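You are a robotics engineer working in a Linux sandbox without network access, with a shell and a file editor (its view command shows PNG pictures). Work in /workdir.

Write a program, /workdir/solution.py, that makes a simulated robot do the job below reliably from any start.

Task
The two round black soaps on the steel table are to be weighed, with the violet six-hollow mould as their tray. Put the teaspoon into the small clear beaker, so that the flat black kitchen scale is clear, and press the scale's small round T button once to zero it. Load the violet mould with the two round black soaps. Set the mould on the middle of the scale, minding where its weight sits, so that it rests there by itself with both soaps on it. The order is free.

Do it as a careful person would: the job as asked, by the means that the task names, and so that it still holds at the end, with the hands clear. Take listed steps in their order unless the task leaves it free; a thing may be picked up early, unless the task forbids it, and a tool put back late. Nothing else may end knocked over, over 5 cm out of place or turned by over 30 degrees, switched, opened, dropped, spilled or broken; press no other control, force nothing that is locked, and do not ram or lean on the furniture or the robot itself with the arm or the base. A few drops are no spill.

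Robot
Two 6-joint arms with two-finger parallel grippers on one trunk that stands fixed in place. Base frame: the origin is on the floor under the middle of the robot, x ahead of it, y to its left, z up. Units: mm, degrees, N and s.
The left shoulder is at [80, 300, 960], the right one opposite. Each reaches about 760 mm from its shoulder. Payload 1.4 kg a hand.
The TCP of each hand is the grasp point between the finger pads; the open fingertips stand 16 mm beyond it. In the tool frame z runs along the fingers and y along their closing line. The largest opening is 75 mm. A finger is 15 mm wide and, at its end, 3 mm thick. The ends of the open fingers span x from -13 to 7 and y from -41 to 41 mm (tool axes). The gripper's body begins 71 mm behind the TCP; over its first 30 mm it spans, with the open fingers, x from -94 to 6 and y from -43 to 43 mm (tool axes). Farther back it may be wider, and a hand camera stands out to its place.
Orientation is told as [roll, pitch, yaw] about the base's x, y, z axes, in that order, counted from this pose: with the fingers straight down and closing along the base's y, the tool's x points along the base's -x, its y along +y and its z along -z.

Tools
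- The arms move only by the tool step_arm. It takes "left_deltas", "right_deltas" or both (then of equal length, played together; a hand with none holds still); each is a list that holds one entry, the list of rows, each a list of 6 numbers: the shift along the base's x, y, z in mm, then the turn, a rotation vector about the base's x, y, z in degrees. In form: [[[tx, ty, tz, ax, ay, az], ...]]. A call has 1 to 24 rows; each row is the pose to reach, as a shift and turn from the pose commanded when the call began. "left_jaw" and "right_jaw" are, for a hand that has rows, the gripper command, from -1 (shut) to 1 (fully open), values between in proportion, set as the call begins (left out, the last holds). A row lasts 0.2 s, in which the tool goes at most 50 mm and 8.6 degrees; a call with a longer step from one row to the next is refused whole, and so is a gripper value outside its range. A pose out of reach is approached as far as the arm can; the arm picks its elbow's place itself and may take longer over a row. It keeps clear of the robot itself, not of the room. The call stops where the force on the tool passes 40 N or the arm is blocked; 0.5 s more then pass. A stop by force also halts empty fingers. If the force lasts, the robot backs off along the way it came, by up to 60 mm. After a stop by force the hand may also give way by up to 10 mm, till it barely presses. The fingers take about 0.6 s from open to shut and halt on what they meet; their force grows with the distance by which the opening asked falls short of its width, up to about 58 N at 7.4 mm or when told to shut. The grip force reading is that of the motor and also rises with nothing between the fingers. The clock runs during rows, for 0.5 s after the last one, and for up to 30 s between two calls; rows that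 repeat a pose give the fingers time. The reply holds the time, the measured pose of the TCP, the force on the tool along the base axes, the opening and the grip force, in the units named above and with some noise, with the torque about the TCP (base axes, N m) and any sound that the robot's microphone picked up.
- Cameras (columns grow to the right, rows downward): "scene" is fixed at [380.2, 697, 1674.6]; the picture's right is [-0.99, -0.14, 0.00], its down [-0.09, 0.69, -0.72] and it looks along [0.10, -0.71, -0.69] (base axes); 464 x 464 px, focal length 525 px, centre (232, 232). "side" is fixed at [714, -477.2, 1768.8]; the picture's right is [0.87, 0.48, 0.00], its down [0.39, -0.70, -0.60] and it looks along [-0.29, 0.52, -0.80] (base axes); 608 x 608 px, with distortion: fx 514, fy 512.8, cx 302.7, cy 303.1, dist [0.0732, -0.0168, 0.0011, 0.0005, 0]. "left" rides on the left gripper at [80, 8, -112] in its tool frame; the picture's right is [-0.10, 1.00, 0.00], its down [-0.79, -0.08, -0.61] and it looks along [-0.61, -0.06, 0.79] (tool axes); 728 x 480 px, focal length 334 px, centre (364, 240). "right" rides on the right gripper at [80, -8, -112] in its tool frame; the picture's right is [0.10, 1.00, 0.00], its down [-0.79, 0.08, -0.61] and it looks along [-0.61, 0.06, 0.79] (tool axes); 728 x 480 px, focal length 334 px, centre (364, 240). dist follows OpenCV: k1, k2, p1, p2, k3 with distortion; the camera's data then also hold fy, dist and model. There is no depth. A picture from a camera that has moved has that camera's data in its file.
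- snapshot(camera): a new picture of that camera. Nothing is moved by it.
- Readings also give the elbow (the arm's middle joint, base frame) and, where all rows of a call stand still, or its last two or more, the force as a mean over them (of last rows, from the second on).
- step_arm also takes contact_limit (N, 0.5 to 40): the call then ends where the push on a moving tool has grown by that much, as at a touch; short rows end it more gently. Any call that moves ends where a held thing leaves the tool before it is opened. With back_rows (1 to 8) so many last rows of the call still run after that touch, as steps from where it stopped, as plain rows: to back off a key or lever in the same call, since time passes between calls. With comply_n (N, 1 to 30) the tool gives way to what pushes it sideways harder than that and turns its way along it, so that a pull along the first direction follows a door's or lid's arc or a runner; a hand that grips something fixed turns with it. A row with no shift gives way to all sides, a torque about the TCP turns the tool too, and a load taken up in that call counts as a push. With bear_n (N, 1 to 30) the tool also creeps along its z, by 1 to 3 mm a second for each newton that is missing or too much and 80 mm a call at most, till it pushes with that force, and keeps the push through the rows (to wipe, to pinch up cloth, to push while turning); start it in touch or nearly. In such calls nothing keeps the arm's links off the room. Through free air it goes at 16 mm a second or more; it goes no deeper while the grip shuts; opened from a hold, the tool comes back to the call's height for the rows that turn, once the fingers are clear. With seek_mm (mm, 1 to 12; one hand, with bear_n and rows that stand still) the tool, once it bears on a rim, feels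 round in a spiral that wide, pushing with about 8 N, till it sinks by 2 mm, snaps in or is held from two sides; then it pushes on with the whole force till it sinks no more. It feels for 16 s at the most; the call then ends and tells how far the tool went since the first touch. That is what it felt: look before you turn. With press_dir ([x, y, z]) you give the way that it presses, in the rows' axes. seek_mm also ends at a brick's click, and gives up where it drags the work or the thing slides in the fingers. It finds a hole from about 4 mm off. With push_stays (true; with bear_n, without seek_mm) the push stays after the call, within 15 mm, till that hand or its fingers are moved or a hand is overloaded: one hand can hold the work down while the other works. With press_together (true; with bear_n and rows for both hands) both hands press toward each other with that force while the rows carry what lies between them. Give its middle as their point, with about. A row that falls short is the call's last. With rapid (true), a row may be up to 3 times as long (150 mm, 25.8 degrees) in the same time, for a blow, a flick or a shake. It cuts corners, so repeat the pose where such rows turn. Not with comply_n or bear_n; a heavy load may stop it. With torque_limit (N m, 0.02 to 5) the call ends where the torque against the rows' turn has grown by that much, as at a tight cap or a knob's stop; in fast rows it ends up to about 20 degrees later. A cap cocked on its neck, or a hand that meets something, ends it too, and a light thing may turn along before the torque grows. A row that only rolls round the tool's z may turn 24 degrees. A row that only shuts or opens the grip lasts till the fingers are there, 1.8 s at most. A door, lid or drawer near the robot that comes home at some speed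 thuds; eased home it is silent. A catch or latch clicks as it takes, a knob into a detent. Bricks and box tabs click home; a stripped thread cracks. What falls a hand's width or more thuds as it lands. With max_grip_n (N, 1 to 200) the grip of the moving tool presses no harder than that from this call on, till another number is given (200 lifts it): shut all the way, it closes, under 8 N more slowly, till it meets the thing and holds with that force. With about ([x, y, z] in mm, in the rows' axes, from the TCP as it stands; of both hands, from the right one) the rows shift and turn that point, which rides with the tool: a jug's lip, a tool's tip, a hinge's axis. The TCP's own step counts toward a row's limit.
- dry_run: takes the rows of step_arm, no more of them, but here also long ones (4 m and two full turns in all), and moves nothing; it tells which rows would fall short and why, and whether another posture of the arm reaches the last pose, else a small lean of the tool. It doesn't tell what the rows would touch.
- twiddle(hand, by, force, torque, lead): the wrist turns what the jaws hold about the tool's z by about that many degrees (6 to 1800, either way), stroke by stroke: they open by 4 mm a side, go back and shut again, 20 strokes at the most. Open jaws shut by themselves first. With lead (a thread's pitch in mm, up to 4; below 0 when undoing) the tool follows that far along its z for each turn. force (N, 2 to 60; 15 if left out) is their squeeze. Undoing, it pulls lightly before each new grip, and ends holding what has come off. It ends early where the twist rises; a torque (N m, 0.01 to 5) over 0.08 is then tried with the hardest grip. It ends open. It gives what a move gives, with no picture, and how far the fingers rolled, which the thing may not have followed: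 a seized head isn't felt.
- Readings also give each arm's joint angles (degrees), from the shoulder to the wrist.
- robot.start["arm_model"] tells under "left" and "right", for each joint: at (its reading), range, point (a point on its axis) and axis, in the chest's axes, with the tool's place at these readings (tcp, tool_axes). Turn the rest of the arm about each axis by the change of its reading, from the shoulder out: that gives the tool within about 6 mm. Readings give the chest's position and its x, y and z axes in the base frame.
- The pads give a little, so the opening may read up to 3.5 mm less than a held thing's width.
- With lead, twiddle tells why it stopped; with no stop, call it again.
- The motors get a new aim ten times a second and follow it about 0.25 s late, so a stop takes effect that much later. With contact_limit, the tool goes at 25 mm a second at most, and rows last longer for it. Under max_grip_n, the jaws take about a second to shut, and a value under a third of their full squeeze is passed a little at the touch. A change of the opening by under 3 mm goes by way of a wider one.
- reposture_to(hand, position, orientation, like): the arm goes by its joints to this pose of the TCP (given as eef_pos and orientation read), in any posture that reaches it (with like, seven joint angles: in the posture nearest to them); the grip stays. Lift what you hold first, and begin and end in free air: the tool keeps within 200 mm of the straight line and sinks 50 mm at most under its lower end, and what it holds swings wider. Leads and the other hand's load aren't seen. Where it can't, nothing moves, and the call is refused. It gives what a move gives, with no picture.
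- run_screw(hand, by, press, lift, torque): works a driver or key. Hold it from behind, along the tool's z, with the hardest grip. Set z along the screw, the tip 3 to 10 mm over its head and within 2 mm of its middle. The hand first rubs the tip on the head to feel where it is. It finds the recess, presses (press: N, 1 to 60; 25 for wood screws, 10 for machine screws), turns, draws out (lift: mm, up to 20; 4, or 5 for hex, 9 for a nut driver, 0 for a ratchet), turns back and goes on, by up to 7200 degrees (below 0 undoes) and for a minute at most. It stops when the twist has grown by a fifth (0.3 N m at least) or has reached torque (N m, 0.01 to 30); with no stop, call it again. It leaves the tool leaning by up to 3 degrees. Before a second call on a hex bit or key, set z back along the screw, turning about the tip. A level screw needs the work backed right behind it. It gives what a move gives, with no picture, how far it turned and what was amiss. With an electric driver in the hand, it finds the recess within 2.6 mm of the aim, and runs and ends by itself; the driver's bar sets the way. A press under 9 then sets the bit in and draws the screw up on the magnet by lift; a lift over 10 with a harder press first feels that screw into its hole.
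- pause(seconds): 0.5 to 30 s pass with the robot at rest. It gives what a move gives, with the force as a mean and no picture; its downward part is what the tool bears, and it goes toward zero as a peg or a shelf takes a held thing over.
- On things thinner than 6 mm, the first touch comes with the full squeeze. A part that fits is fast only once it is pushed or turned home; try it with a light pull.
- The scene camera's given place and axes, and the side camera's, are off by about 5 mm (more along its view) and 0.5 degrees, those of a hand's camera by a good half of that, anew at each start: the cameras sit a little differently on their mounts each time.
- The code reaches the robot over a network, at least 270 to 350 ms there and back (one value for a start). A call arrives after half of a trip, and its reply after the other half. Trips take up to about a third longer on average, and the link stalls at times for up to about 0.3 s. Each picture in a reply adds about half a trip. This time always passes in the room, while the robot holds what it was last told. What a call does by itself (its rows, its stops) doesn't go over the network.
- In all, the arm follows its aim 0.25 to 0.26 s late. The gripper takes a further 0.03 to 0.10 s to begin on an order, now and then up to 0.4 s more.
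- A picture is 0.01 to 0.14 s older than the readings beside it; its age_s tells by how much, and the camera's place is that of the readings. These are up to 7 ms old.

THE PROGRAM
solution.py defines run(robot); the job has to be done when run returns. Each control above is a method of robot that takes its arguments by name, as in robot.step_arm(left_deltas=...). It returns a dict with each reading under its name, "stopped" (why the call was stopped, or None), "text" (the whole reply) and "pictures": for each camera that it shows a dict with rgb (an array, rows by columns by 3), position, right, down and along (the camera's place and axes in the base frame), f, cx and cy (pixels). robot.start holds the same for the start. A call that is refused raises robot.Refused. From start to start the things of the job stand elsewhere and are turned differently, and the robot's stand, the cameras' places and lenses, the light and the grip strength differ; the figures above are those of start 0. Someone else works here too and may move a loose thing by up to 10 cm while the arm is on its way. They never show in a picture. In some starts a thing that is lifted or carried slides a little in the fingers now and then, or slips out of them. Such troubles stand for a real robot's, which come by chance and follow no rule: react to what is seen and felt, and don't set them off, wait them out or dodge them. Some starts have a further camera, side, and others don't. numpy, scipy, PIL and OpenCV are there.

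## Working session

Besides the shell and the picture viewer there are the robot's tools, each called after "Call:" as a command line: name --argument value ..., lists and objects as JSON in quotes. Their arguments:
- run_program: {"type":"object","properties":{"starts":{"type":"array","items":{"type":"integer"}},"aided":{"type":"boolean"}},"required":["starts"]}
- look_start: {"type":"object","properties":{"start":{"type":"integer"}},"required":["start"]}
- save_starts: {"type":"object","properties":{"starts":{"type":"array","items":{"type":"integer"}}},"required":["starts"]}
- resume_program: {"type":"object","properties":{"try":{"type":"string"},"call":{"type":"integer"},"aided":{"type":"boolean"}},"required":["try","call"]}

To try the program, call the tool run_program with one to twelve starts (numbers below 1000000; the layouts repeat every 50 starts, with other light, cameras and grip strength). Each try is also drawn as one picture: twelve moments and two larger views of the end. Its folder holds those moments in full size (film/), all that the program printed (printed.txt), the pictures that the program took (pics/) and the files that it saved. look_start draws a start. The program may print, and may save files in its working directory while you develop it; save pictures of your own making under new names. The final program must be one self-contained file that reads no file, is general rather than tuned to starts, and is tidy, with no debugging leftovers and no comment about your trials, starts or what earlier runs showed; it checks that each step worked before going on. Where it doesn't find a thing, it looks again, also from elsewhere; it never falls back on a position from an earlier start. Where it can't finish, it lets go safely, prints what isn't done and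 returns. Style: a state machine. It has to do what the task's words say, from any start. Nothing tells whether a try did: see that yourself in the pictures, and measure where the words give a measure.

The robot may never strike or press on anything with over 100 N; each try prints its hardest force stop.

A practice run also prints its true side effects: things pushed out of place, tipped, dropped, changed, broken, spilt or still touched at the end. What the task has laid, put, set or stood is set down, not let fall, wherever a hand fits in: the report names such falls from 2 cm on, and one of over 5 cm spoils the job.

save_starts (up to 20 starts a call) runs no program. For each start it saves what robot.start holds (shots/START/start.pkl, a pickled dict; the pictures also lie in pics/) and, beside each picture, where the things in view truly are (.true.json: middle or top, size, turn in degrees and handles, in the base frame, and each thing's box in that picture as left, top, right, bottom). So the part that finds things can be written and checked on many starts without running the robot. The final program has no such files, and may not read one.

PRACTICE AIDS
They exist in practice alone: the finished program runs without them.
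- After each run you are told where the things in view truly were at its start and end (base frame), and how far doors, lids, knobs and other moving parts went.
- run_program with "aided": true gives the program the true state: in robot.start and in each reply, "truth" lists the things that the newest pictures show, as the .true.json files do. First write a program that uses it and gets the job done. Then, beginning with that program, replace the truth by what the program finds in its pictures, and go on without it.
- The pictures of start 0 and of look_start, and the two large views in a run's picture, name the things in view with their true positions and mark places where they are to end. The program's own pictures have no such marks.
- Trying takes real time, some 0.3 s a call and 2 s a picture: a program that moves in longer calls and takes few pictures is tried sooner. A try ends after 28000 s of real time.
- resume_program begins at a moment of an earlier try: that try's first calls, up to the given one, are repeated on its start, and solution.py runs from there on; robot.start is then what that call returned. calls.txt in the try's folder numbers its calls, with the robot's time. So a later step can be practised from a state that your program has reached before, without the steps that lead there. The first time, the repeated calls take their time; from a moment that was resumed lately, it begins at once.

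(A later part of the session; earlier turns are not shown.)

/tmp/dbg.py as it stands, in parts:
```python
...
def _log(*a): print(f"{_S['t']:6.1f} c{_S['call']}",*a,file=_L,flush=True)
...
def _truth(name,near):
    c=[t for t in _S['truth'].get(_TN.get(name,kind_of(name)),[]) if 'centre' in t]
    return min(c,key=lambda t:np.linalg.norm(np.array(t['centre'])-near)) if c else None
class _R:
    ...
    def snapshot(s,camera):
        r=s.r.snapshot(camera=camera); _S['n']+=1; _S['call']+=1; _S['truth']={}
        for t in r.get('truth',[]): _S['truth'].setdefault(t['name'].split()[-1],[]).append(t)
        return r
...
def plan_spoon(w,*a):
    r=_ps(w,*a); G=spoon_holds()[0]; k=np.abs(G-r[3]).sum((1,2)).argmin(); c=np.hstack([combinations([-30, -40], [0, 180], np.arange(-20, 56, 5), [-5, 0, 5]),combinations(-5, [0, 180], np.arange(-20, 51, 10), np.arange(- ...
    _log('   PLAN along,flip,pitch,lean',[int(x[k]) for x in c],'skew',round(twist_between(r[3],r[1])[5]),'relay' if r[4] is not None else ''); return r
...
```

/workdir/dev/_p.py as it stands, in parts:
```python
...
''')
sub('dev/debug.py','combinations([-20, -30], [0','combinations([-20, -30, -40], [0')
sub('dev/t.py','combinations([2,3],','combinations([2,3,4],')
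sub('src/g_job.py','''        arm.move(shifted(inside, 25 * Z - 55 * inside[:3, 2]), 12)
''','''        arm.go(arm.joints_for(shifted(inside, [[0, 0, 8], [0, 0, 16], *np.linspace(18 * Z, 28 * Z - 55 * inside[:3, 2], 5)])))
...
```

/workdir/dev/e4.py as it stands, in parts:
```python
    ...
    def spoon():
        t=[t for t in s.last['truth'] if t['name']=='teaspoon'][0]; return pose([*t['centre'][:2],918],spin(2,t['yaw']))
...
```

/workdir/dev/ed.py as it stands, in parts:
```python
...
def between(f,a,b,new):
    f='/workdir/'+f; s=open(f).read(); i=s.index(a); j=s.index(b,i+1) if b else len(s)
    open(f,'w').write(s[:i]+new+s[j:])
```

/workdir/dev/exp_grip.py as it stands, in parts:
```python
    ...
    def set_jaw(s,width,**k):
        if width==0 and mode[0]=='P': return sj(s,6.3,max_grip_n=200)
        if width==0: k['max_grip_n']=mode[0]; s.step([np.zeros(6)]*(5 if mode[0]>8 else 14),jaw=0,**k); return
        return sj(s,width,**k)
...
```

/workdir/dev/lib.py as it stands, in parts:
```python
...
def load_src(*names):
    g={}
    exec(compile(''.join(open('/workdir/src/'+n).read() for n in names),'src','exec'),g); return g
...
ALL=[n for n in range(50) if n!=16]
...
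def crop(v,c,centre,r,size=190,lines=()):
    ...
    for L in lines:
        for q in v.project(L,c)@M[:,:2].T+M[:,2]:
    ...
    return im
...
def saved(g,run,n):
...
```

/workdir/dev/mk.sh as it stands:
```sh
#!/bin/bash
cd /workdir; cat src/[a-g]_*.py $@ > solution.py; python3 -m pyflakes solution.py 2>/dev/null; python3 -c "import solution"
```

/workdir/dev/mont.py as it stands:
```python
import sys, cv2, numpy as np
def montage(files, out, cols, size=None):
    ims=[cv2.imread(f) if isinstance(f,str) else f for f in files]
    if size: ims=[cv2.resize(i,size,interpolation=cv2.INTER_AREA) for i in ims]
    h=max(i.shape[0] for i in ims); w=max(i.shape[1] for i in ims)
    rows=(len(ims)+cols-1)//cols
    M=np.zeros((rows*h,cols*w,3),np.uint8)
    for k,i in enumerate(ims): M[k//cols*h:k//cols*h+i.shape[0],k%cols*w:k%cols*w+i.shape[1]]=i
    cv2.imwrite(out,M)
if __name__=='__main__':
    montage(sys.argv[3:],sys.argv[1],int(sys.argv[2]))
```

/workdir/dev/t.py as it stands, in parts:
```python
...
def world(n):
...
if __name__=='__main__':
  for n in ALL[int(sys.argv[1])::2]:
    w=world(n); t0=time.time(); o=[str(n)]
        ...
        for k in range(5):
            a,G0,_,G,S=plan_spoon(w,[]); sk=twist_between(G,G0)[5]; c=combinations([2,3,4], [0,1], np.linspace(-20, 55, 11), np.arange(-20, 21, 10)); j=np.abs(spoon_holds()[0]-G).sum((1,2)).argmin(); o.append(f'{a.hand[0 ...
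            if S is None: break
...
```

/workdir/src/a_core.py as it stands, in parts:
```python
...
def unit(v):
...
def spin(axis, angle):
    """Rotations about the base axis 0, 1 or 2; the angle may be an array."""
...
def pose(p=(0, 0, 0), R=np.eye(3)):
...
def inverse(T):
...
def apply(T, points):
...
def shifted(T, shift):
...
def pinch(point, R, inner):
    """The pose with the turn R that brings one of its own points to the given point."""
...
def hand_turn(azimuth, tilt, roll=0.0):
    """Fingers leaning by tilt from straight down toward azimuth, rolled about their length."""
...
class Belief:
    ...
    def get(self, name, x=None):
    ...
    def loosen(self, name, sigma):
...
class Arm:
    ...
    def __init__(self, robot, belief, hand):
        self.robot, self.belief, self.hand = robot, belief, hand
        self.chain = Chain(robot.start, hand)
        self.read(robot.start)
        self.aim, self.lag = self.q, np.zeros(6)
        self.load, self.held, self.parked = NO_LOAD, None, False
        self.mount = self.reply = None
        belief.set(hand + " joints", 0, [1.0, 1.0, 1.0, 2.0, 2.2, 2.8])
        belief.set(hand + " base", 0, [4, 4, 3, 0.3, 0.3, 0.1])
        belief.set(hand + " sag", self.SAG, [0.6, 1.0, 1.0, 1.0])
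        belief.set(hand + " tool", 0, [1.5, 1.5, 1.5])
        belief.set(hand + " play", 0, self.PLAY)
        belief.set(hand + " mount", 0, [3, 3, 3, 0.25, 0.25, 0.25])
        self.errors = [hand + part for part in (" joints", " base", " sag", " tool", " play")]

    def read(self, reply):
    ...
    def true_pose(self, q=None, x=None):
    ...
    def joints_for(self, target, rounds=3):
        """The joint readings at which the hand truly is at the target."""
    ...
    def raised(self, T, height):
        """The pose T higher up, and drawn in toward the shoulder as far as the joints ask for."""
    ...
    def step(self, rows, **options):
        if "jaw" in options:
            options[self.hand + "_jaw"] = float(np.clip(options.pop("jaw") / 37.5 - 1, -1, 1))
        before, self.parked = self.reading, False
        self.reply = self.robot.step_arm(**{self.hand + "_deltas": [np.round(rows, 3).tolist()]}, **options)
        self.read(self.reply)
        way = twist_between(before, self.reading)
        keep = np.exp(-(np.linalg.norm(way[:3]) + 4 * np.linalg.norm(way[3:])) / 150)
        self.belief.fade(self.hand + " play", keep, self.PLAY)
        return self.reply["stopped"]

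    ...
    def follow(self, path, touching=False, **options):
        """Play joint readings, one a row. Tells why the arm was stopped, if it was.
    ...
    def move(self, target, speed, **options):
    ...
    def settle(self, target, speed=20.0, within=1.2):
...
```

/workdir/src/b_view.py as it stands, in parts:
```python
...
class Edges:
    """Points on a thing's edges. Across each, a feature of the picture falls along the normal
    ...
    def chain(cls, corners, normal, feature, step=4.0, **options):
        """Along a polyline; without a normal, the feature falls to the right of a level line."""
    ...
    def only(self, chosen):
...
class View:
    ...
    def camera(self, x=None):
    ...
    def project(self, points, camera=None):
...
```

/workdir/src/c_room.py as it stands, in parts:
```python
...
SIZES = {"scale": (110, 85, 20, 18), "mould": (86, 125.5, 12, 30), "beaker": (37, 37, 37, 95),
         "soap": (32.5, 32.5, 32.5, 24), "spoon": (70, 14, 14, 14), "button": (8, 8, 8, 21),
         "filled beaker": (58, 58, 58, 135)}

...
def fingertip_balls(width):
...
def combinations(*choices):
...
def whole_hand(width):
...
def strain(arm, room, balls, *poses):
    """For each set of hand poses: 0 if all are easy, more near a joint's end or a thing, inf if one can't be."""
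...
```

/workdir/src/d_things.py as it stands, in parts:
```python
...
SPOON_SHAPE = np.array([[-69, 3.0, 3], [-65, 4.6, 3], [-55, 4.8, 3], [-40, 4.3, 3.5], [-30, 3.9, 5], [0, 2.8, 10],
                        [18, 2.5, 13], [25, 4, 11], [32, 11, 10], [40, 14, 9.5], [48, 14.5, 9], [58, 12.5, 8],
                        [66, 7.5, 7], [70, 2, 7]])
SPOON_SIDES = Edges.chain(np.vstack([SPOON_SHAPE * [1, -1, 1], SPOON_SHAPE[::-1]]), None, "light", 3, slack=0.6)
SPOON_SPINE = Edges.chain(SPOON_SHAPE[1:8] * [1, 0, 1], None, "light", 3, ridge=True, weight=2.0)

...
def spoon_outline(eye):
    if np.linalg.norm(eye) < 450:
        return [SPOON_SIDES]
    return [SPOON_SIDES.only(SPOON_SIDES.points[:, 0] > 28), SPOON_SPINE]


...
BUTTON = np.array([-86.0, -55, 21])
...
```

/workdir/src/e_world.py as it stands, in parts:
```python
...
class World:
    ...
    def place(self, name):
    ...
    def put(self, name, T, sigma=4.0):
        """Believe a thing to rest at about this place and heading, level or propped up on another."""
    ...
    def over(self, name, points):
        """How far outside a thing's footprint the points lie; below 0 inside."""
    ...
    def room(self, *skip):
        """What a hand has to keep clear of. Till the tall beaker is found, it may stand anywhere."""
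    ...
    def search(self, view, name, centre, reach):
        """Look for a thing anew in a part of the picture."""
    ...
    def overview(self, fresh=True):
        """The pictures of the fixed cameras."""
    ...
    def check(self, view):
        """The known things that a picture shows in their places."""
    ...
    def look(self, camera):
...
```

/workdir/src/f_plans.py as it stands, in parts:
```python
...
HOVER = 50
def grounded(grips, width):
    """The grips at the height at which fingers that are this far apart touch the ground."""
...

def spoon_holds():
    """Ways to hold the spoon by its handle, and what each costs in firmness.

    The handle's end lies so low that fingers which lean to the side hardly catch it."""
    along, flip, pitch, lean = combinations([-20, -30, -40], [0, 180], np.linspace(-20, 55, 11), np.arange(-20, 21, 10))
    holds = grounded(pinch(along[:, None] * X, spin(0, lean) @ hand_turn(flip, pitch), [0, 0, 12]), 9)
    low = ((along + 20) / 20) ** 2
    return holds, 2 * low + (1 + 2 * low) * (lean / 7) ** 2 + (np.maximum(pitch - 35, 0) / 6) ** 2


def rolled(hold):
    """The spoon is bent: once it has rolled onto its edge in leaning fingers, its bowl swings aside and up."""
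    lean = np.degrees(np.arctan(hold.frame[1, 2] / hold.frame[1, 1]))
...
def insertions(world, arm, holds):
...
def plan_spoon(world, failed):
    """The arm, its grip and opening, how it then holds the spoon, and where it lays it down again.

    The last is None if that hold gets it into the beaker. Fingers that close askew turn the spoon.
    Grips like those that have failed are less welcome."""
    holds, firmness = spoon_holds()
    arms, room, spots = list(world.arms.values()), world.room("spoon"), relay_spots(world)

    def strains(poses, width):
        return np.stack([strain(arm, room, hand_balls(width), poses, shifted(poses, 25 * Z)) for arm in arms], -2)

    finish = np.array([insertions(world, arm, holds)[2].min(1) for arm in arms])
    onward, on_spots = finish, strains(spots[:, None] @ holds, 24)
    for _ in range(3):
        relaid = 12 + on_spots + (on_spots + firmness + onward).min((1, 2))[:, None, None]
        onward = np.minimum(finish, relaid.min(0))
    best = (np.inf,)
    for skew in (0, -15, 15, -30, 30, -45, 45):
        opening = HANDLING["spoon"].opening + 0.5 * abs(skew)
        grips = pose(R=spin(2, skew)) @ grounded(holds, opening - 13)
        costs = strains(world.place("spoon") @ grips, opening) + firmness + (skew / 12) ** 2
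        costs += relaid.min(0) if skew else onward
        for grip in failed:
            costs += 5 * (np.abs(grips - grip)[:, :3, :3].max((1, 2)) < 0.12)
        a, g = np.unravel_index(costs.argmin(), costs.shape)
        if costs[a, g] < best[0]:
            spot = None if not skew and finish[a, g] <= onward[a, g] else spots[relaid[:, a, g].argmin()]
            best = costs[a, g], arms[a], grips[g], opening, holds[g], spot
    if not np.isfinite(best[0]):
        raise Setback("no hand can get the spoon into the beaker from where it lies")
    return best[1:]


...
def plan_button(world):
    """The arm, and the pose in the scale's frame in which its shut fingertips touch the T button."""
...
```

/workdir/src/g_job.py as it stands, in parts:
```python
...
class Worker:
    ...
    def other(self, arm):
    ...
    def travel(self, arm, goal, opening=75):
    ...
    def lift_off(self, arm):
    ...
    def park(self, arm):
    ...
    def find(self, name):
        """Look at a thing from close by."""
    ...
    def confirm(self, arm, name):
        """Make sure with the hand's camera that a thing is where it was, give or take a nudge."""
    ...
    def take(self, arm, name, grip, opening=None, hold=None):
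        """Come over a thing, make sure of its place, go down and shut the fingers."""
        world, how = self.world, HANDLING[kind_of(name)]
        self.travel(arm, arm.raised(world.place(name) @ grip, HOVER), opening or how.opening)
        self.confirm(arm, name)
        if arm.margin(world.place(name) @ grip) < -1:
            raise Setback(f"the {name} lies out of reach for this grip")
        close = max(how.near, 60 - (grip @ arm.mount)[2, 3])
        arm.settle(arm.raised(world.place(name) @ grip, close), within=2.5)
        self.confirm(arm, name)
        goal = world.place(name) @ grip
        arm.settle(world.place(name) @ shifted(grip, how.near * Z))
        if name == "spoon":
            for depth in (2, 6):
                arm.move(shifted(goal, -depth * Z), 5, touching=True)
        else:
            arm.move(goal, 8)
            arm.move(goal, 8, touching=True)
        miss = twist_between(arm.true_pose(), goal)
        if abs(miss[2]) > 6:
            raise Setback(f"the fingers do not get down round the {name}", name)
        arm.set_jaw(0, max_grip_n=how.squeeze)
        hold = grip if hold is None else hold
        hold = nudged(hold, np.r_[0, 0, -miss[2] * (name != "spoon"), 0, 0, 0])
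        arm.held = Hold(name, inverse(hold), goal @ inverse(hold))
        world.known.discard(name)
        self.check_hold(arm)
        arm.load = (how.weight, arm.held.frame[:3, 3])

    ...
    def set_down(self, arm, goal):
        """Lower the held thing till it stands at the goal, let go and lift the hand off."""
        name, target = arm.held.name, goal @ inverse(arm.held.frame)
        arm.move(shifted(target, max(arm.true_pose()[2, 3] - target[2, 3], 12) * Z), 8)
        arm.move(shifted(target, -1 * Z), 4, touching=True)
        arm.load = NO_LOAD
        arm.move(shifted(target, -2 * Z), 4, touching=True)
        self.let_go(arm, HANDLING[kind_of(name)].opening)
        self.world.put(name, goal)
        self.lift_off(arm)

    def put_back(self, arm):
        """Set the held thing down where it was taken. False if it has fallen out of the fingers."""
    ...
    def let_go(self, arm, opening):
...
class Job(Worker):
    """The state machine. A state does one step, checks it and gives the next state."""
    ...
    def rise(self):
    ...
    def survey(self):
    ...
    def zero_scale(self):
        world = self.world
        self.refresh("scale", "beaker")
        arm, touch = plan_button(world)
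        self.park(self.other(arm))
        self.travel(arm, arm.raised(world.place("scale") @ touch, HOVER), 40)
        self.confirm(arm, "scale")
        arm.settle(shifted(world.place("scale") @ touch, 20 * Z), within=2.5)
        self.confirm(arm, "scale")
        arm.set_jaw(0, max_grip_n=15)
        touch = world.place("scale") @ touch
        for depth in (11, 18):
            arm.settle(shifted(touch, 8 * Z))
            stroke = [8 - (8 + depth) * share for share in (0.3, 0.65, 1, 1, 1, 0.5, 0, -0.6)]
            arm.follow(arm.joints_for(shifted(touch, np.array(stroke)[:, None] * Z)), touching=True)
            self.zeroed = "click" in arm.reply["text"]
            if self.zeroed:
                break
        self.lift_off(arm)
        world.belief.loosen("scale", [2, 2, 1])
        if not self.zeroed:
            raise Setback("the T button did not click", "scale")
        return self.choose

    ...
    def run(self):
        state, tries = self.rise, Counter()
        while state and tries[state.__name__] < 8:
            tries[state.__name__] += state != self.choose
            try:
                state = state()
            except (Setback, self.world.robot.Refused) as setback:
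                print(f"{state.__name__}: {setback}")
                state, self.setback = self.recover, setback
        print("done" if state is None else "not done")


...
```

```bash
cd /workdir; sed -n '/PLAN/,$p' runs/024_start26/log.txt | sed -E 's/ +/ /g; s/^ ?[0-9.]+ c[0-9]+ //' | grep -v -E "(ok|NO) (scale|mould|soap|beaker)|pic .* (scene|side)|cand" | cut -c1-125 | awk '/PLAN/{n++} n==1||n==4' | awk '/recover/{skip=1; print} /PLAN/{skip=0} !skip' | head -60
```

```text
PLAN along,flip,pitch,lean [-40, 0, 55, 0] skew -30 relay
-- take right spoon
r 15r [620. 17. 983.] tilt 55 miss [-3.6 0.2 1.6] 0.4 w 37.0 F 16 mg 6 
pic 18 right
ok spoon 64/100=0.64 s1 err [-0.5 -2.8] -1
r 1r [624. 15. 974.] tilt 55 miss [-0. -0.7 -3.7] 0.1 w 37.0 F 2 mg 7 
r 1r [624. 17. 976.] tilt 55 miss [-0.1 0.8 -1.6] 0.2 w 37.0 F 6 mg 7 
pic 19 right
ok spoon 67/100=0.67 s0 err [-0.4 -3. ] -1
r 2r [625. 16. 938.] tilt 55 miss [ 0.4 -0. -4. ] 0.5 w 37.0 F 9 mg 9 
r 1r [624. 16. 937.] tilt 55 miss [-0.6 -0.2 -4.2] 0.3 w 37.0 F 6 mg 11 
r 1r [624. 16. 940.] tilt 55 miss [-0.3 0. -2. ] 0.4 w 37.0 F 4 mg 11 
r 1r [624. 16. 942.] tilt 55 miss [0. 0.4 0.9] 0.1 w 37.0 F 5 mg 11 
r 3r [627. 17. 936.] tilt 56 miss [2.6 0.8 6.6] 1.4 w 37.0 F 6 mg 11 T
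r 3r [628. 18. 935.] tilt 57 miss [3.7 2. 9.8] 2.4 w 37.0 F 2 mg 12 T [-0.1 1. -1.2 2.6 -0.4 -0. ] [-0. 0.6 -0.4 0.4 -0.3 -0.
r jaw 0 -> 0.2
===== recover the spoon is not held well (0.2 mm)
PLAN along,flip,pitch,lean [-20, 0, 47, -20] skew -45 relay
-- take left spoon
l 6r [651. 33. 983.] tilt 51 miss [ 3.5 -0.5 -4.1] 0.3 w 43.9 F 2 mg 5 
pic 36 left
ok spoon 51/100=0.51 s0 err [-0.6 -2. ] 4
l 1r [648. 33. 945.] tilt 49 miss [ 0.8 -0.4 -19.4] 1.7 w 43.9 F 13 mg 8 [ 0. -2.1 0.6 -0.3 0.2 0.1] [-0.1 -0.6 0.4 -0.4 -0.1
l 1r [647. 33. 965.] tilt 51 miss [-0.3 0.2 1.5] 0.3 w 43.9 F 3 mg 9 
pic 37 left
ok spoon 41/91=0.45 s0 err [-0.8 -2.2] 4
l 1r [648. 33. 949.] tilt 51 miss [ 0.4 -0.5 1.8] 0.3 w 43.9 F 8 mg 10 
l 1r [648. 33. 948.] tilt 51 miss [0.4 0.3 0.4] 0.3 w 43.9 F 7 mg 10 
l 3r [649. 32. 942.] tilt 52 miss [ 1.5 -1.2 6.9] 1.2 w 43.9 F 4 mg 11 T
l 3r [651. 31. 941.] tilt 52 miss [ 3.5 -1.7 9.8] 1.8 w 43.9 F 5 mg 12 T [-0. 0.5 0.1 1.1 0. 0.1] [-0.1 0.6 0.4 0.4 0.2 0. ]
l jaw 0 -> 0.3
===== recover the spoon is not held well (0.3 mm)
```

```bash
cd /workdir; sed -n '/PLAN/,$p' runs/024_start41/log.txt | sed -E 's/ +/ /g; s/^ ?[0-9.]+ c[0-9]+ //' | grep -v -E "(ok|NO) (scale|mould|soap|beaker)|pic .* (scene|side)|cand" | cut -c1-125 | head -17;  sed -n '/PLAN/,$p' runs/024_start30/log.txt | sed -E 's/ +/ /g; s/^ ?[0-9.]+ c[0-9]+ //' | grep -v -E "(ok|NO) (scale|mould|soap|beaker)|pic .* (scene|side)|cand" | cut -c1-125 | head -17
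```

```text
PLAN along,flip,pitch,lean [-20, 180, -20, 20] skew 0 
-- take left spoon
l 12r [598. 61. 987.] tilt 29 miss [2.4 0.5 1.8] 1.0 w 21.9 F 7 mg 4 
pic 16 left
ok spoon 57/72=0.79 s2 err [1.5 4.4] 2
l 3r [595. 60. 943.] tilt 28 miss [-0.1 -0.6 -2.4] 0.6 w 21.9 F 10 mg 7 
pic 17 left
ok spoon 74/86=0.86 s0 err [1.5 4.4] 2
l 1r [592. 61. 943.] tilt 28 miss [-2.2 -0. -1.9] 0.8 w 21.9 F 2 mg 10 
l 1r [594. 60. 945.] tilt 28 miss [-0.5 -0.1 0.4] 0.2 w 21.9 F 15 mg 10 
l 3r [597. 59. 942.] tilt 29 miss [ 1.8 -1.5 8.6] 0.6 w 21.9 F 9 mg 11 T
l 3r [596. 59. 941.] tilt 29 miss [ 1.6 -1.3 12.7] 1.5 w 21.9 F 8 mg 11 T [ 0. 1.1 0.3 0.2 -0.1 0.1] [ 0.1 0.6 0.4 -0.2 -0.2 
===== recover the fingers do not get down round the spoon
l 4r [595. 60. 994.] tilt 30 miss [-1. 0.7 2.9] 0.6 w 21.9 F 9 mg 5 
l 12r [ 293. 337. 1057.] tilt 12 miss [ 3. -3.6 -2.7] 0.1 w 74.9 F 4 mg 6 
ok spoon 64/64=1.00 s5 err [1.2 5.2] 2
ok spoon 61/64=0.95 s1 err [0.8 5.6] 2
PLAN along,flip,pitch,lean [-30, 180, -20, -20] skew 0 
-- take right spoon
r 14r [528. -10. 985.] tilt 28 miss [-6.3 2.2 -0.5] 0.6 w 21.9 F 6 mg 4 
pic 16 right
ok spoon 65/75=0.87 s0 err [ 7.9 -1.9] -1
r 3r [551. -2. 949.] tilt 29 miss [-1.5 -0.6 3.7] 0.7 w 21.9 F 6 mg 4 
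r 1r [555. 1. 948.] tilt 29 miss [1.7 2.2 2.3] 0.6 w 21.9 F 5 mg 4 
r 1r [554. -1. 948.] tilt 28 miss [ 0.9 -0.1 1.8] 0.2 w 21.9 F 8 mg 4 
pic 17 right
ok spoon 57/70=0.81 s1 err [ 8.3 -1.8] -1
r 1r [569. 10. 947.] tilt 29 miss [-0. 1.7 1.7] 0.7 w 21.9 F 11 mg 4 
r 1r [569. 9. 946.] tilt 28 miss [0.5 0.4 0.3] 0.2 w 21.9 F 3 mg 4 
r 3r [570. 9. 942.] tilt 29 miss [1.2 1. 8.6] 0.8 w 21.9 F 6 mg 4 T
r 3r [570. 10. 942.] tilt 29 miss [ 1.8 1.9 12.4] 1.0 w 21.9 F 9 mg 4 T [ 0. 0.1 2.1 -1.4 0.4 0. ] [ 0. 0.3 0.4 -0.4 0.3 0.3]
===== recover the fingers do not get down round the spoon
r 4r [552. -0. 987.] tilt 28 miss [-0.6 0.7 -5. ] 0.8 w 21.9 F 13 mg 4 
r 13r [ 289. -338. 1061.] tilt 12 miss [-1.3 1.6 1.1] 0.8 w 74.6 F 3 mg 3 
```

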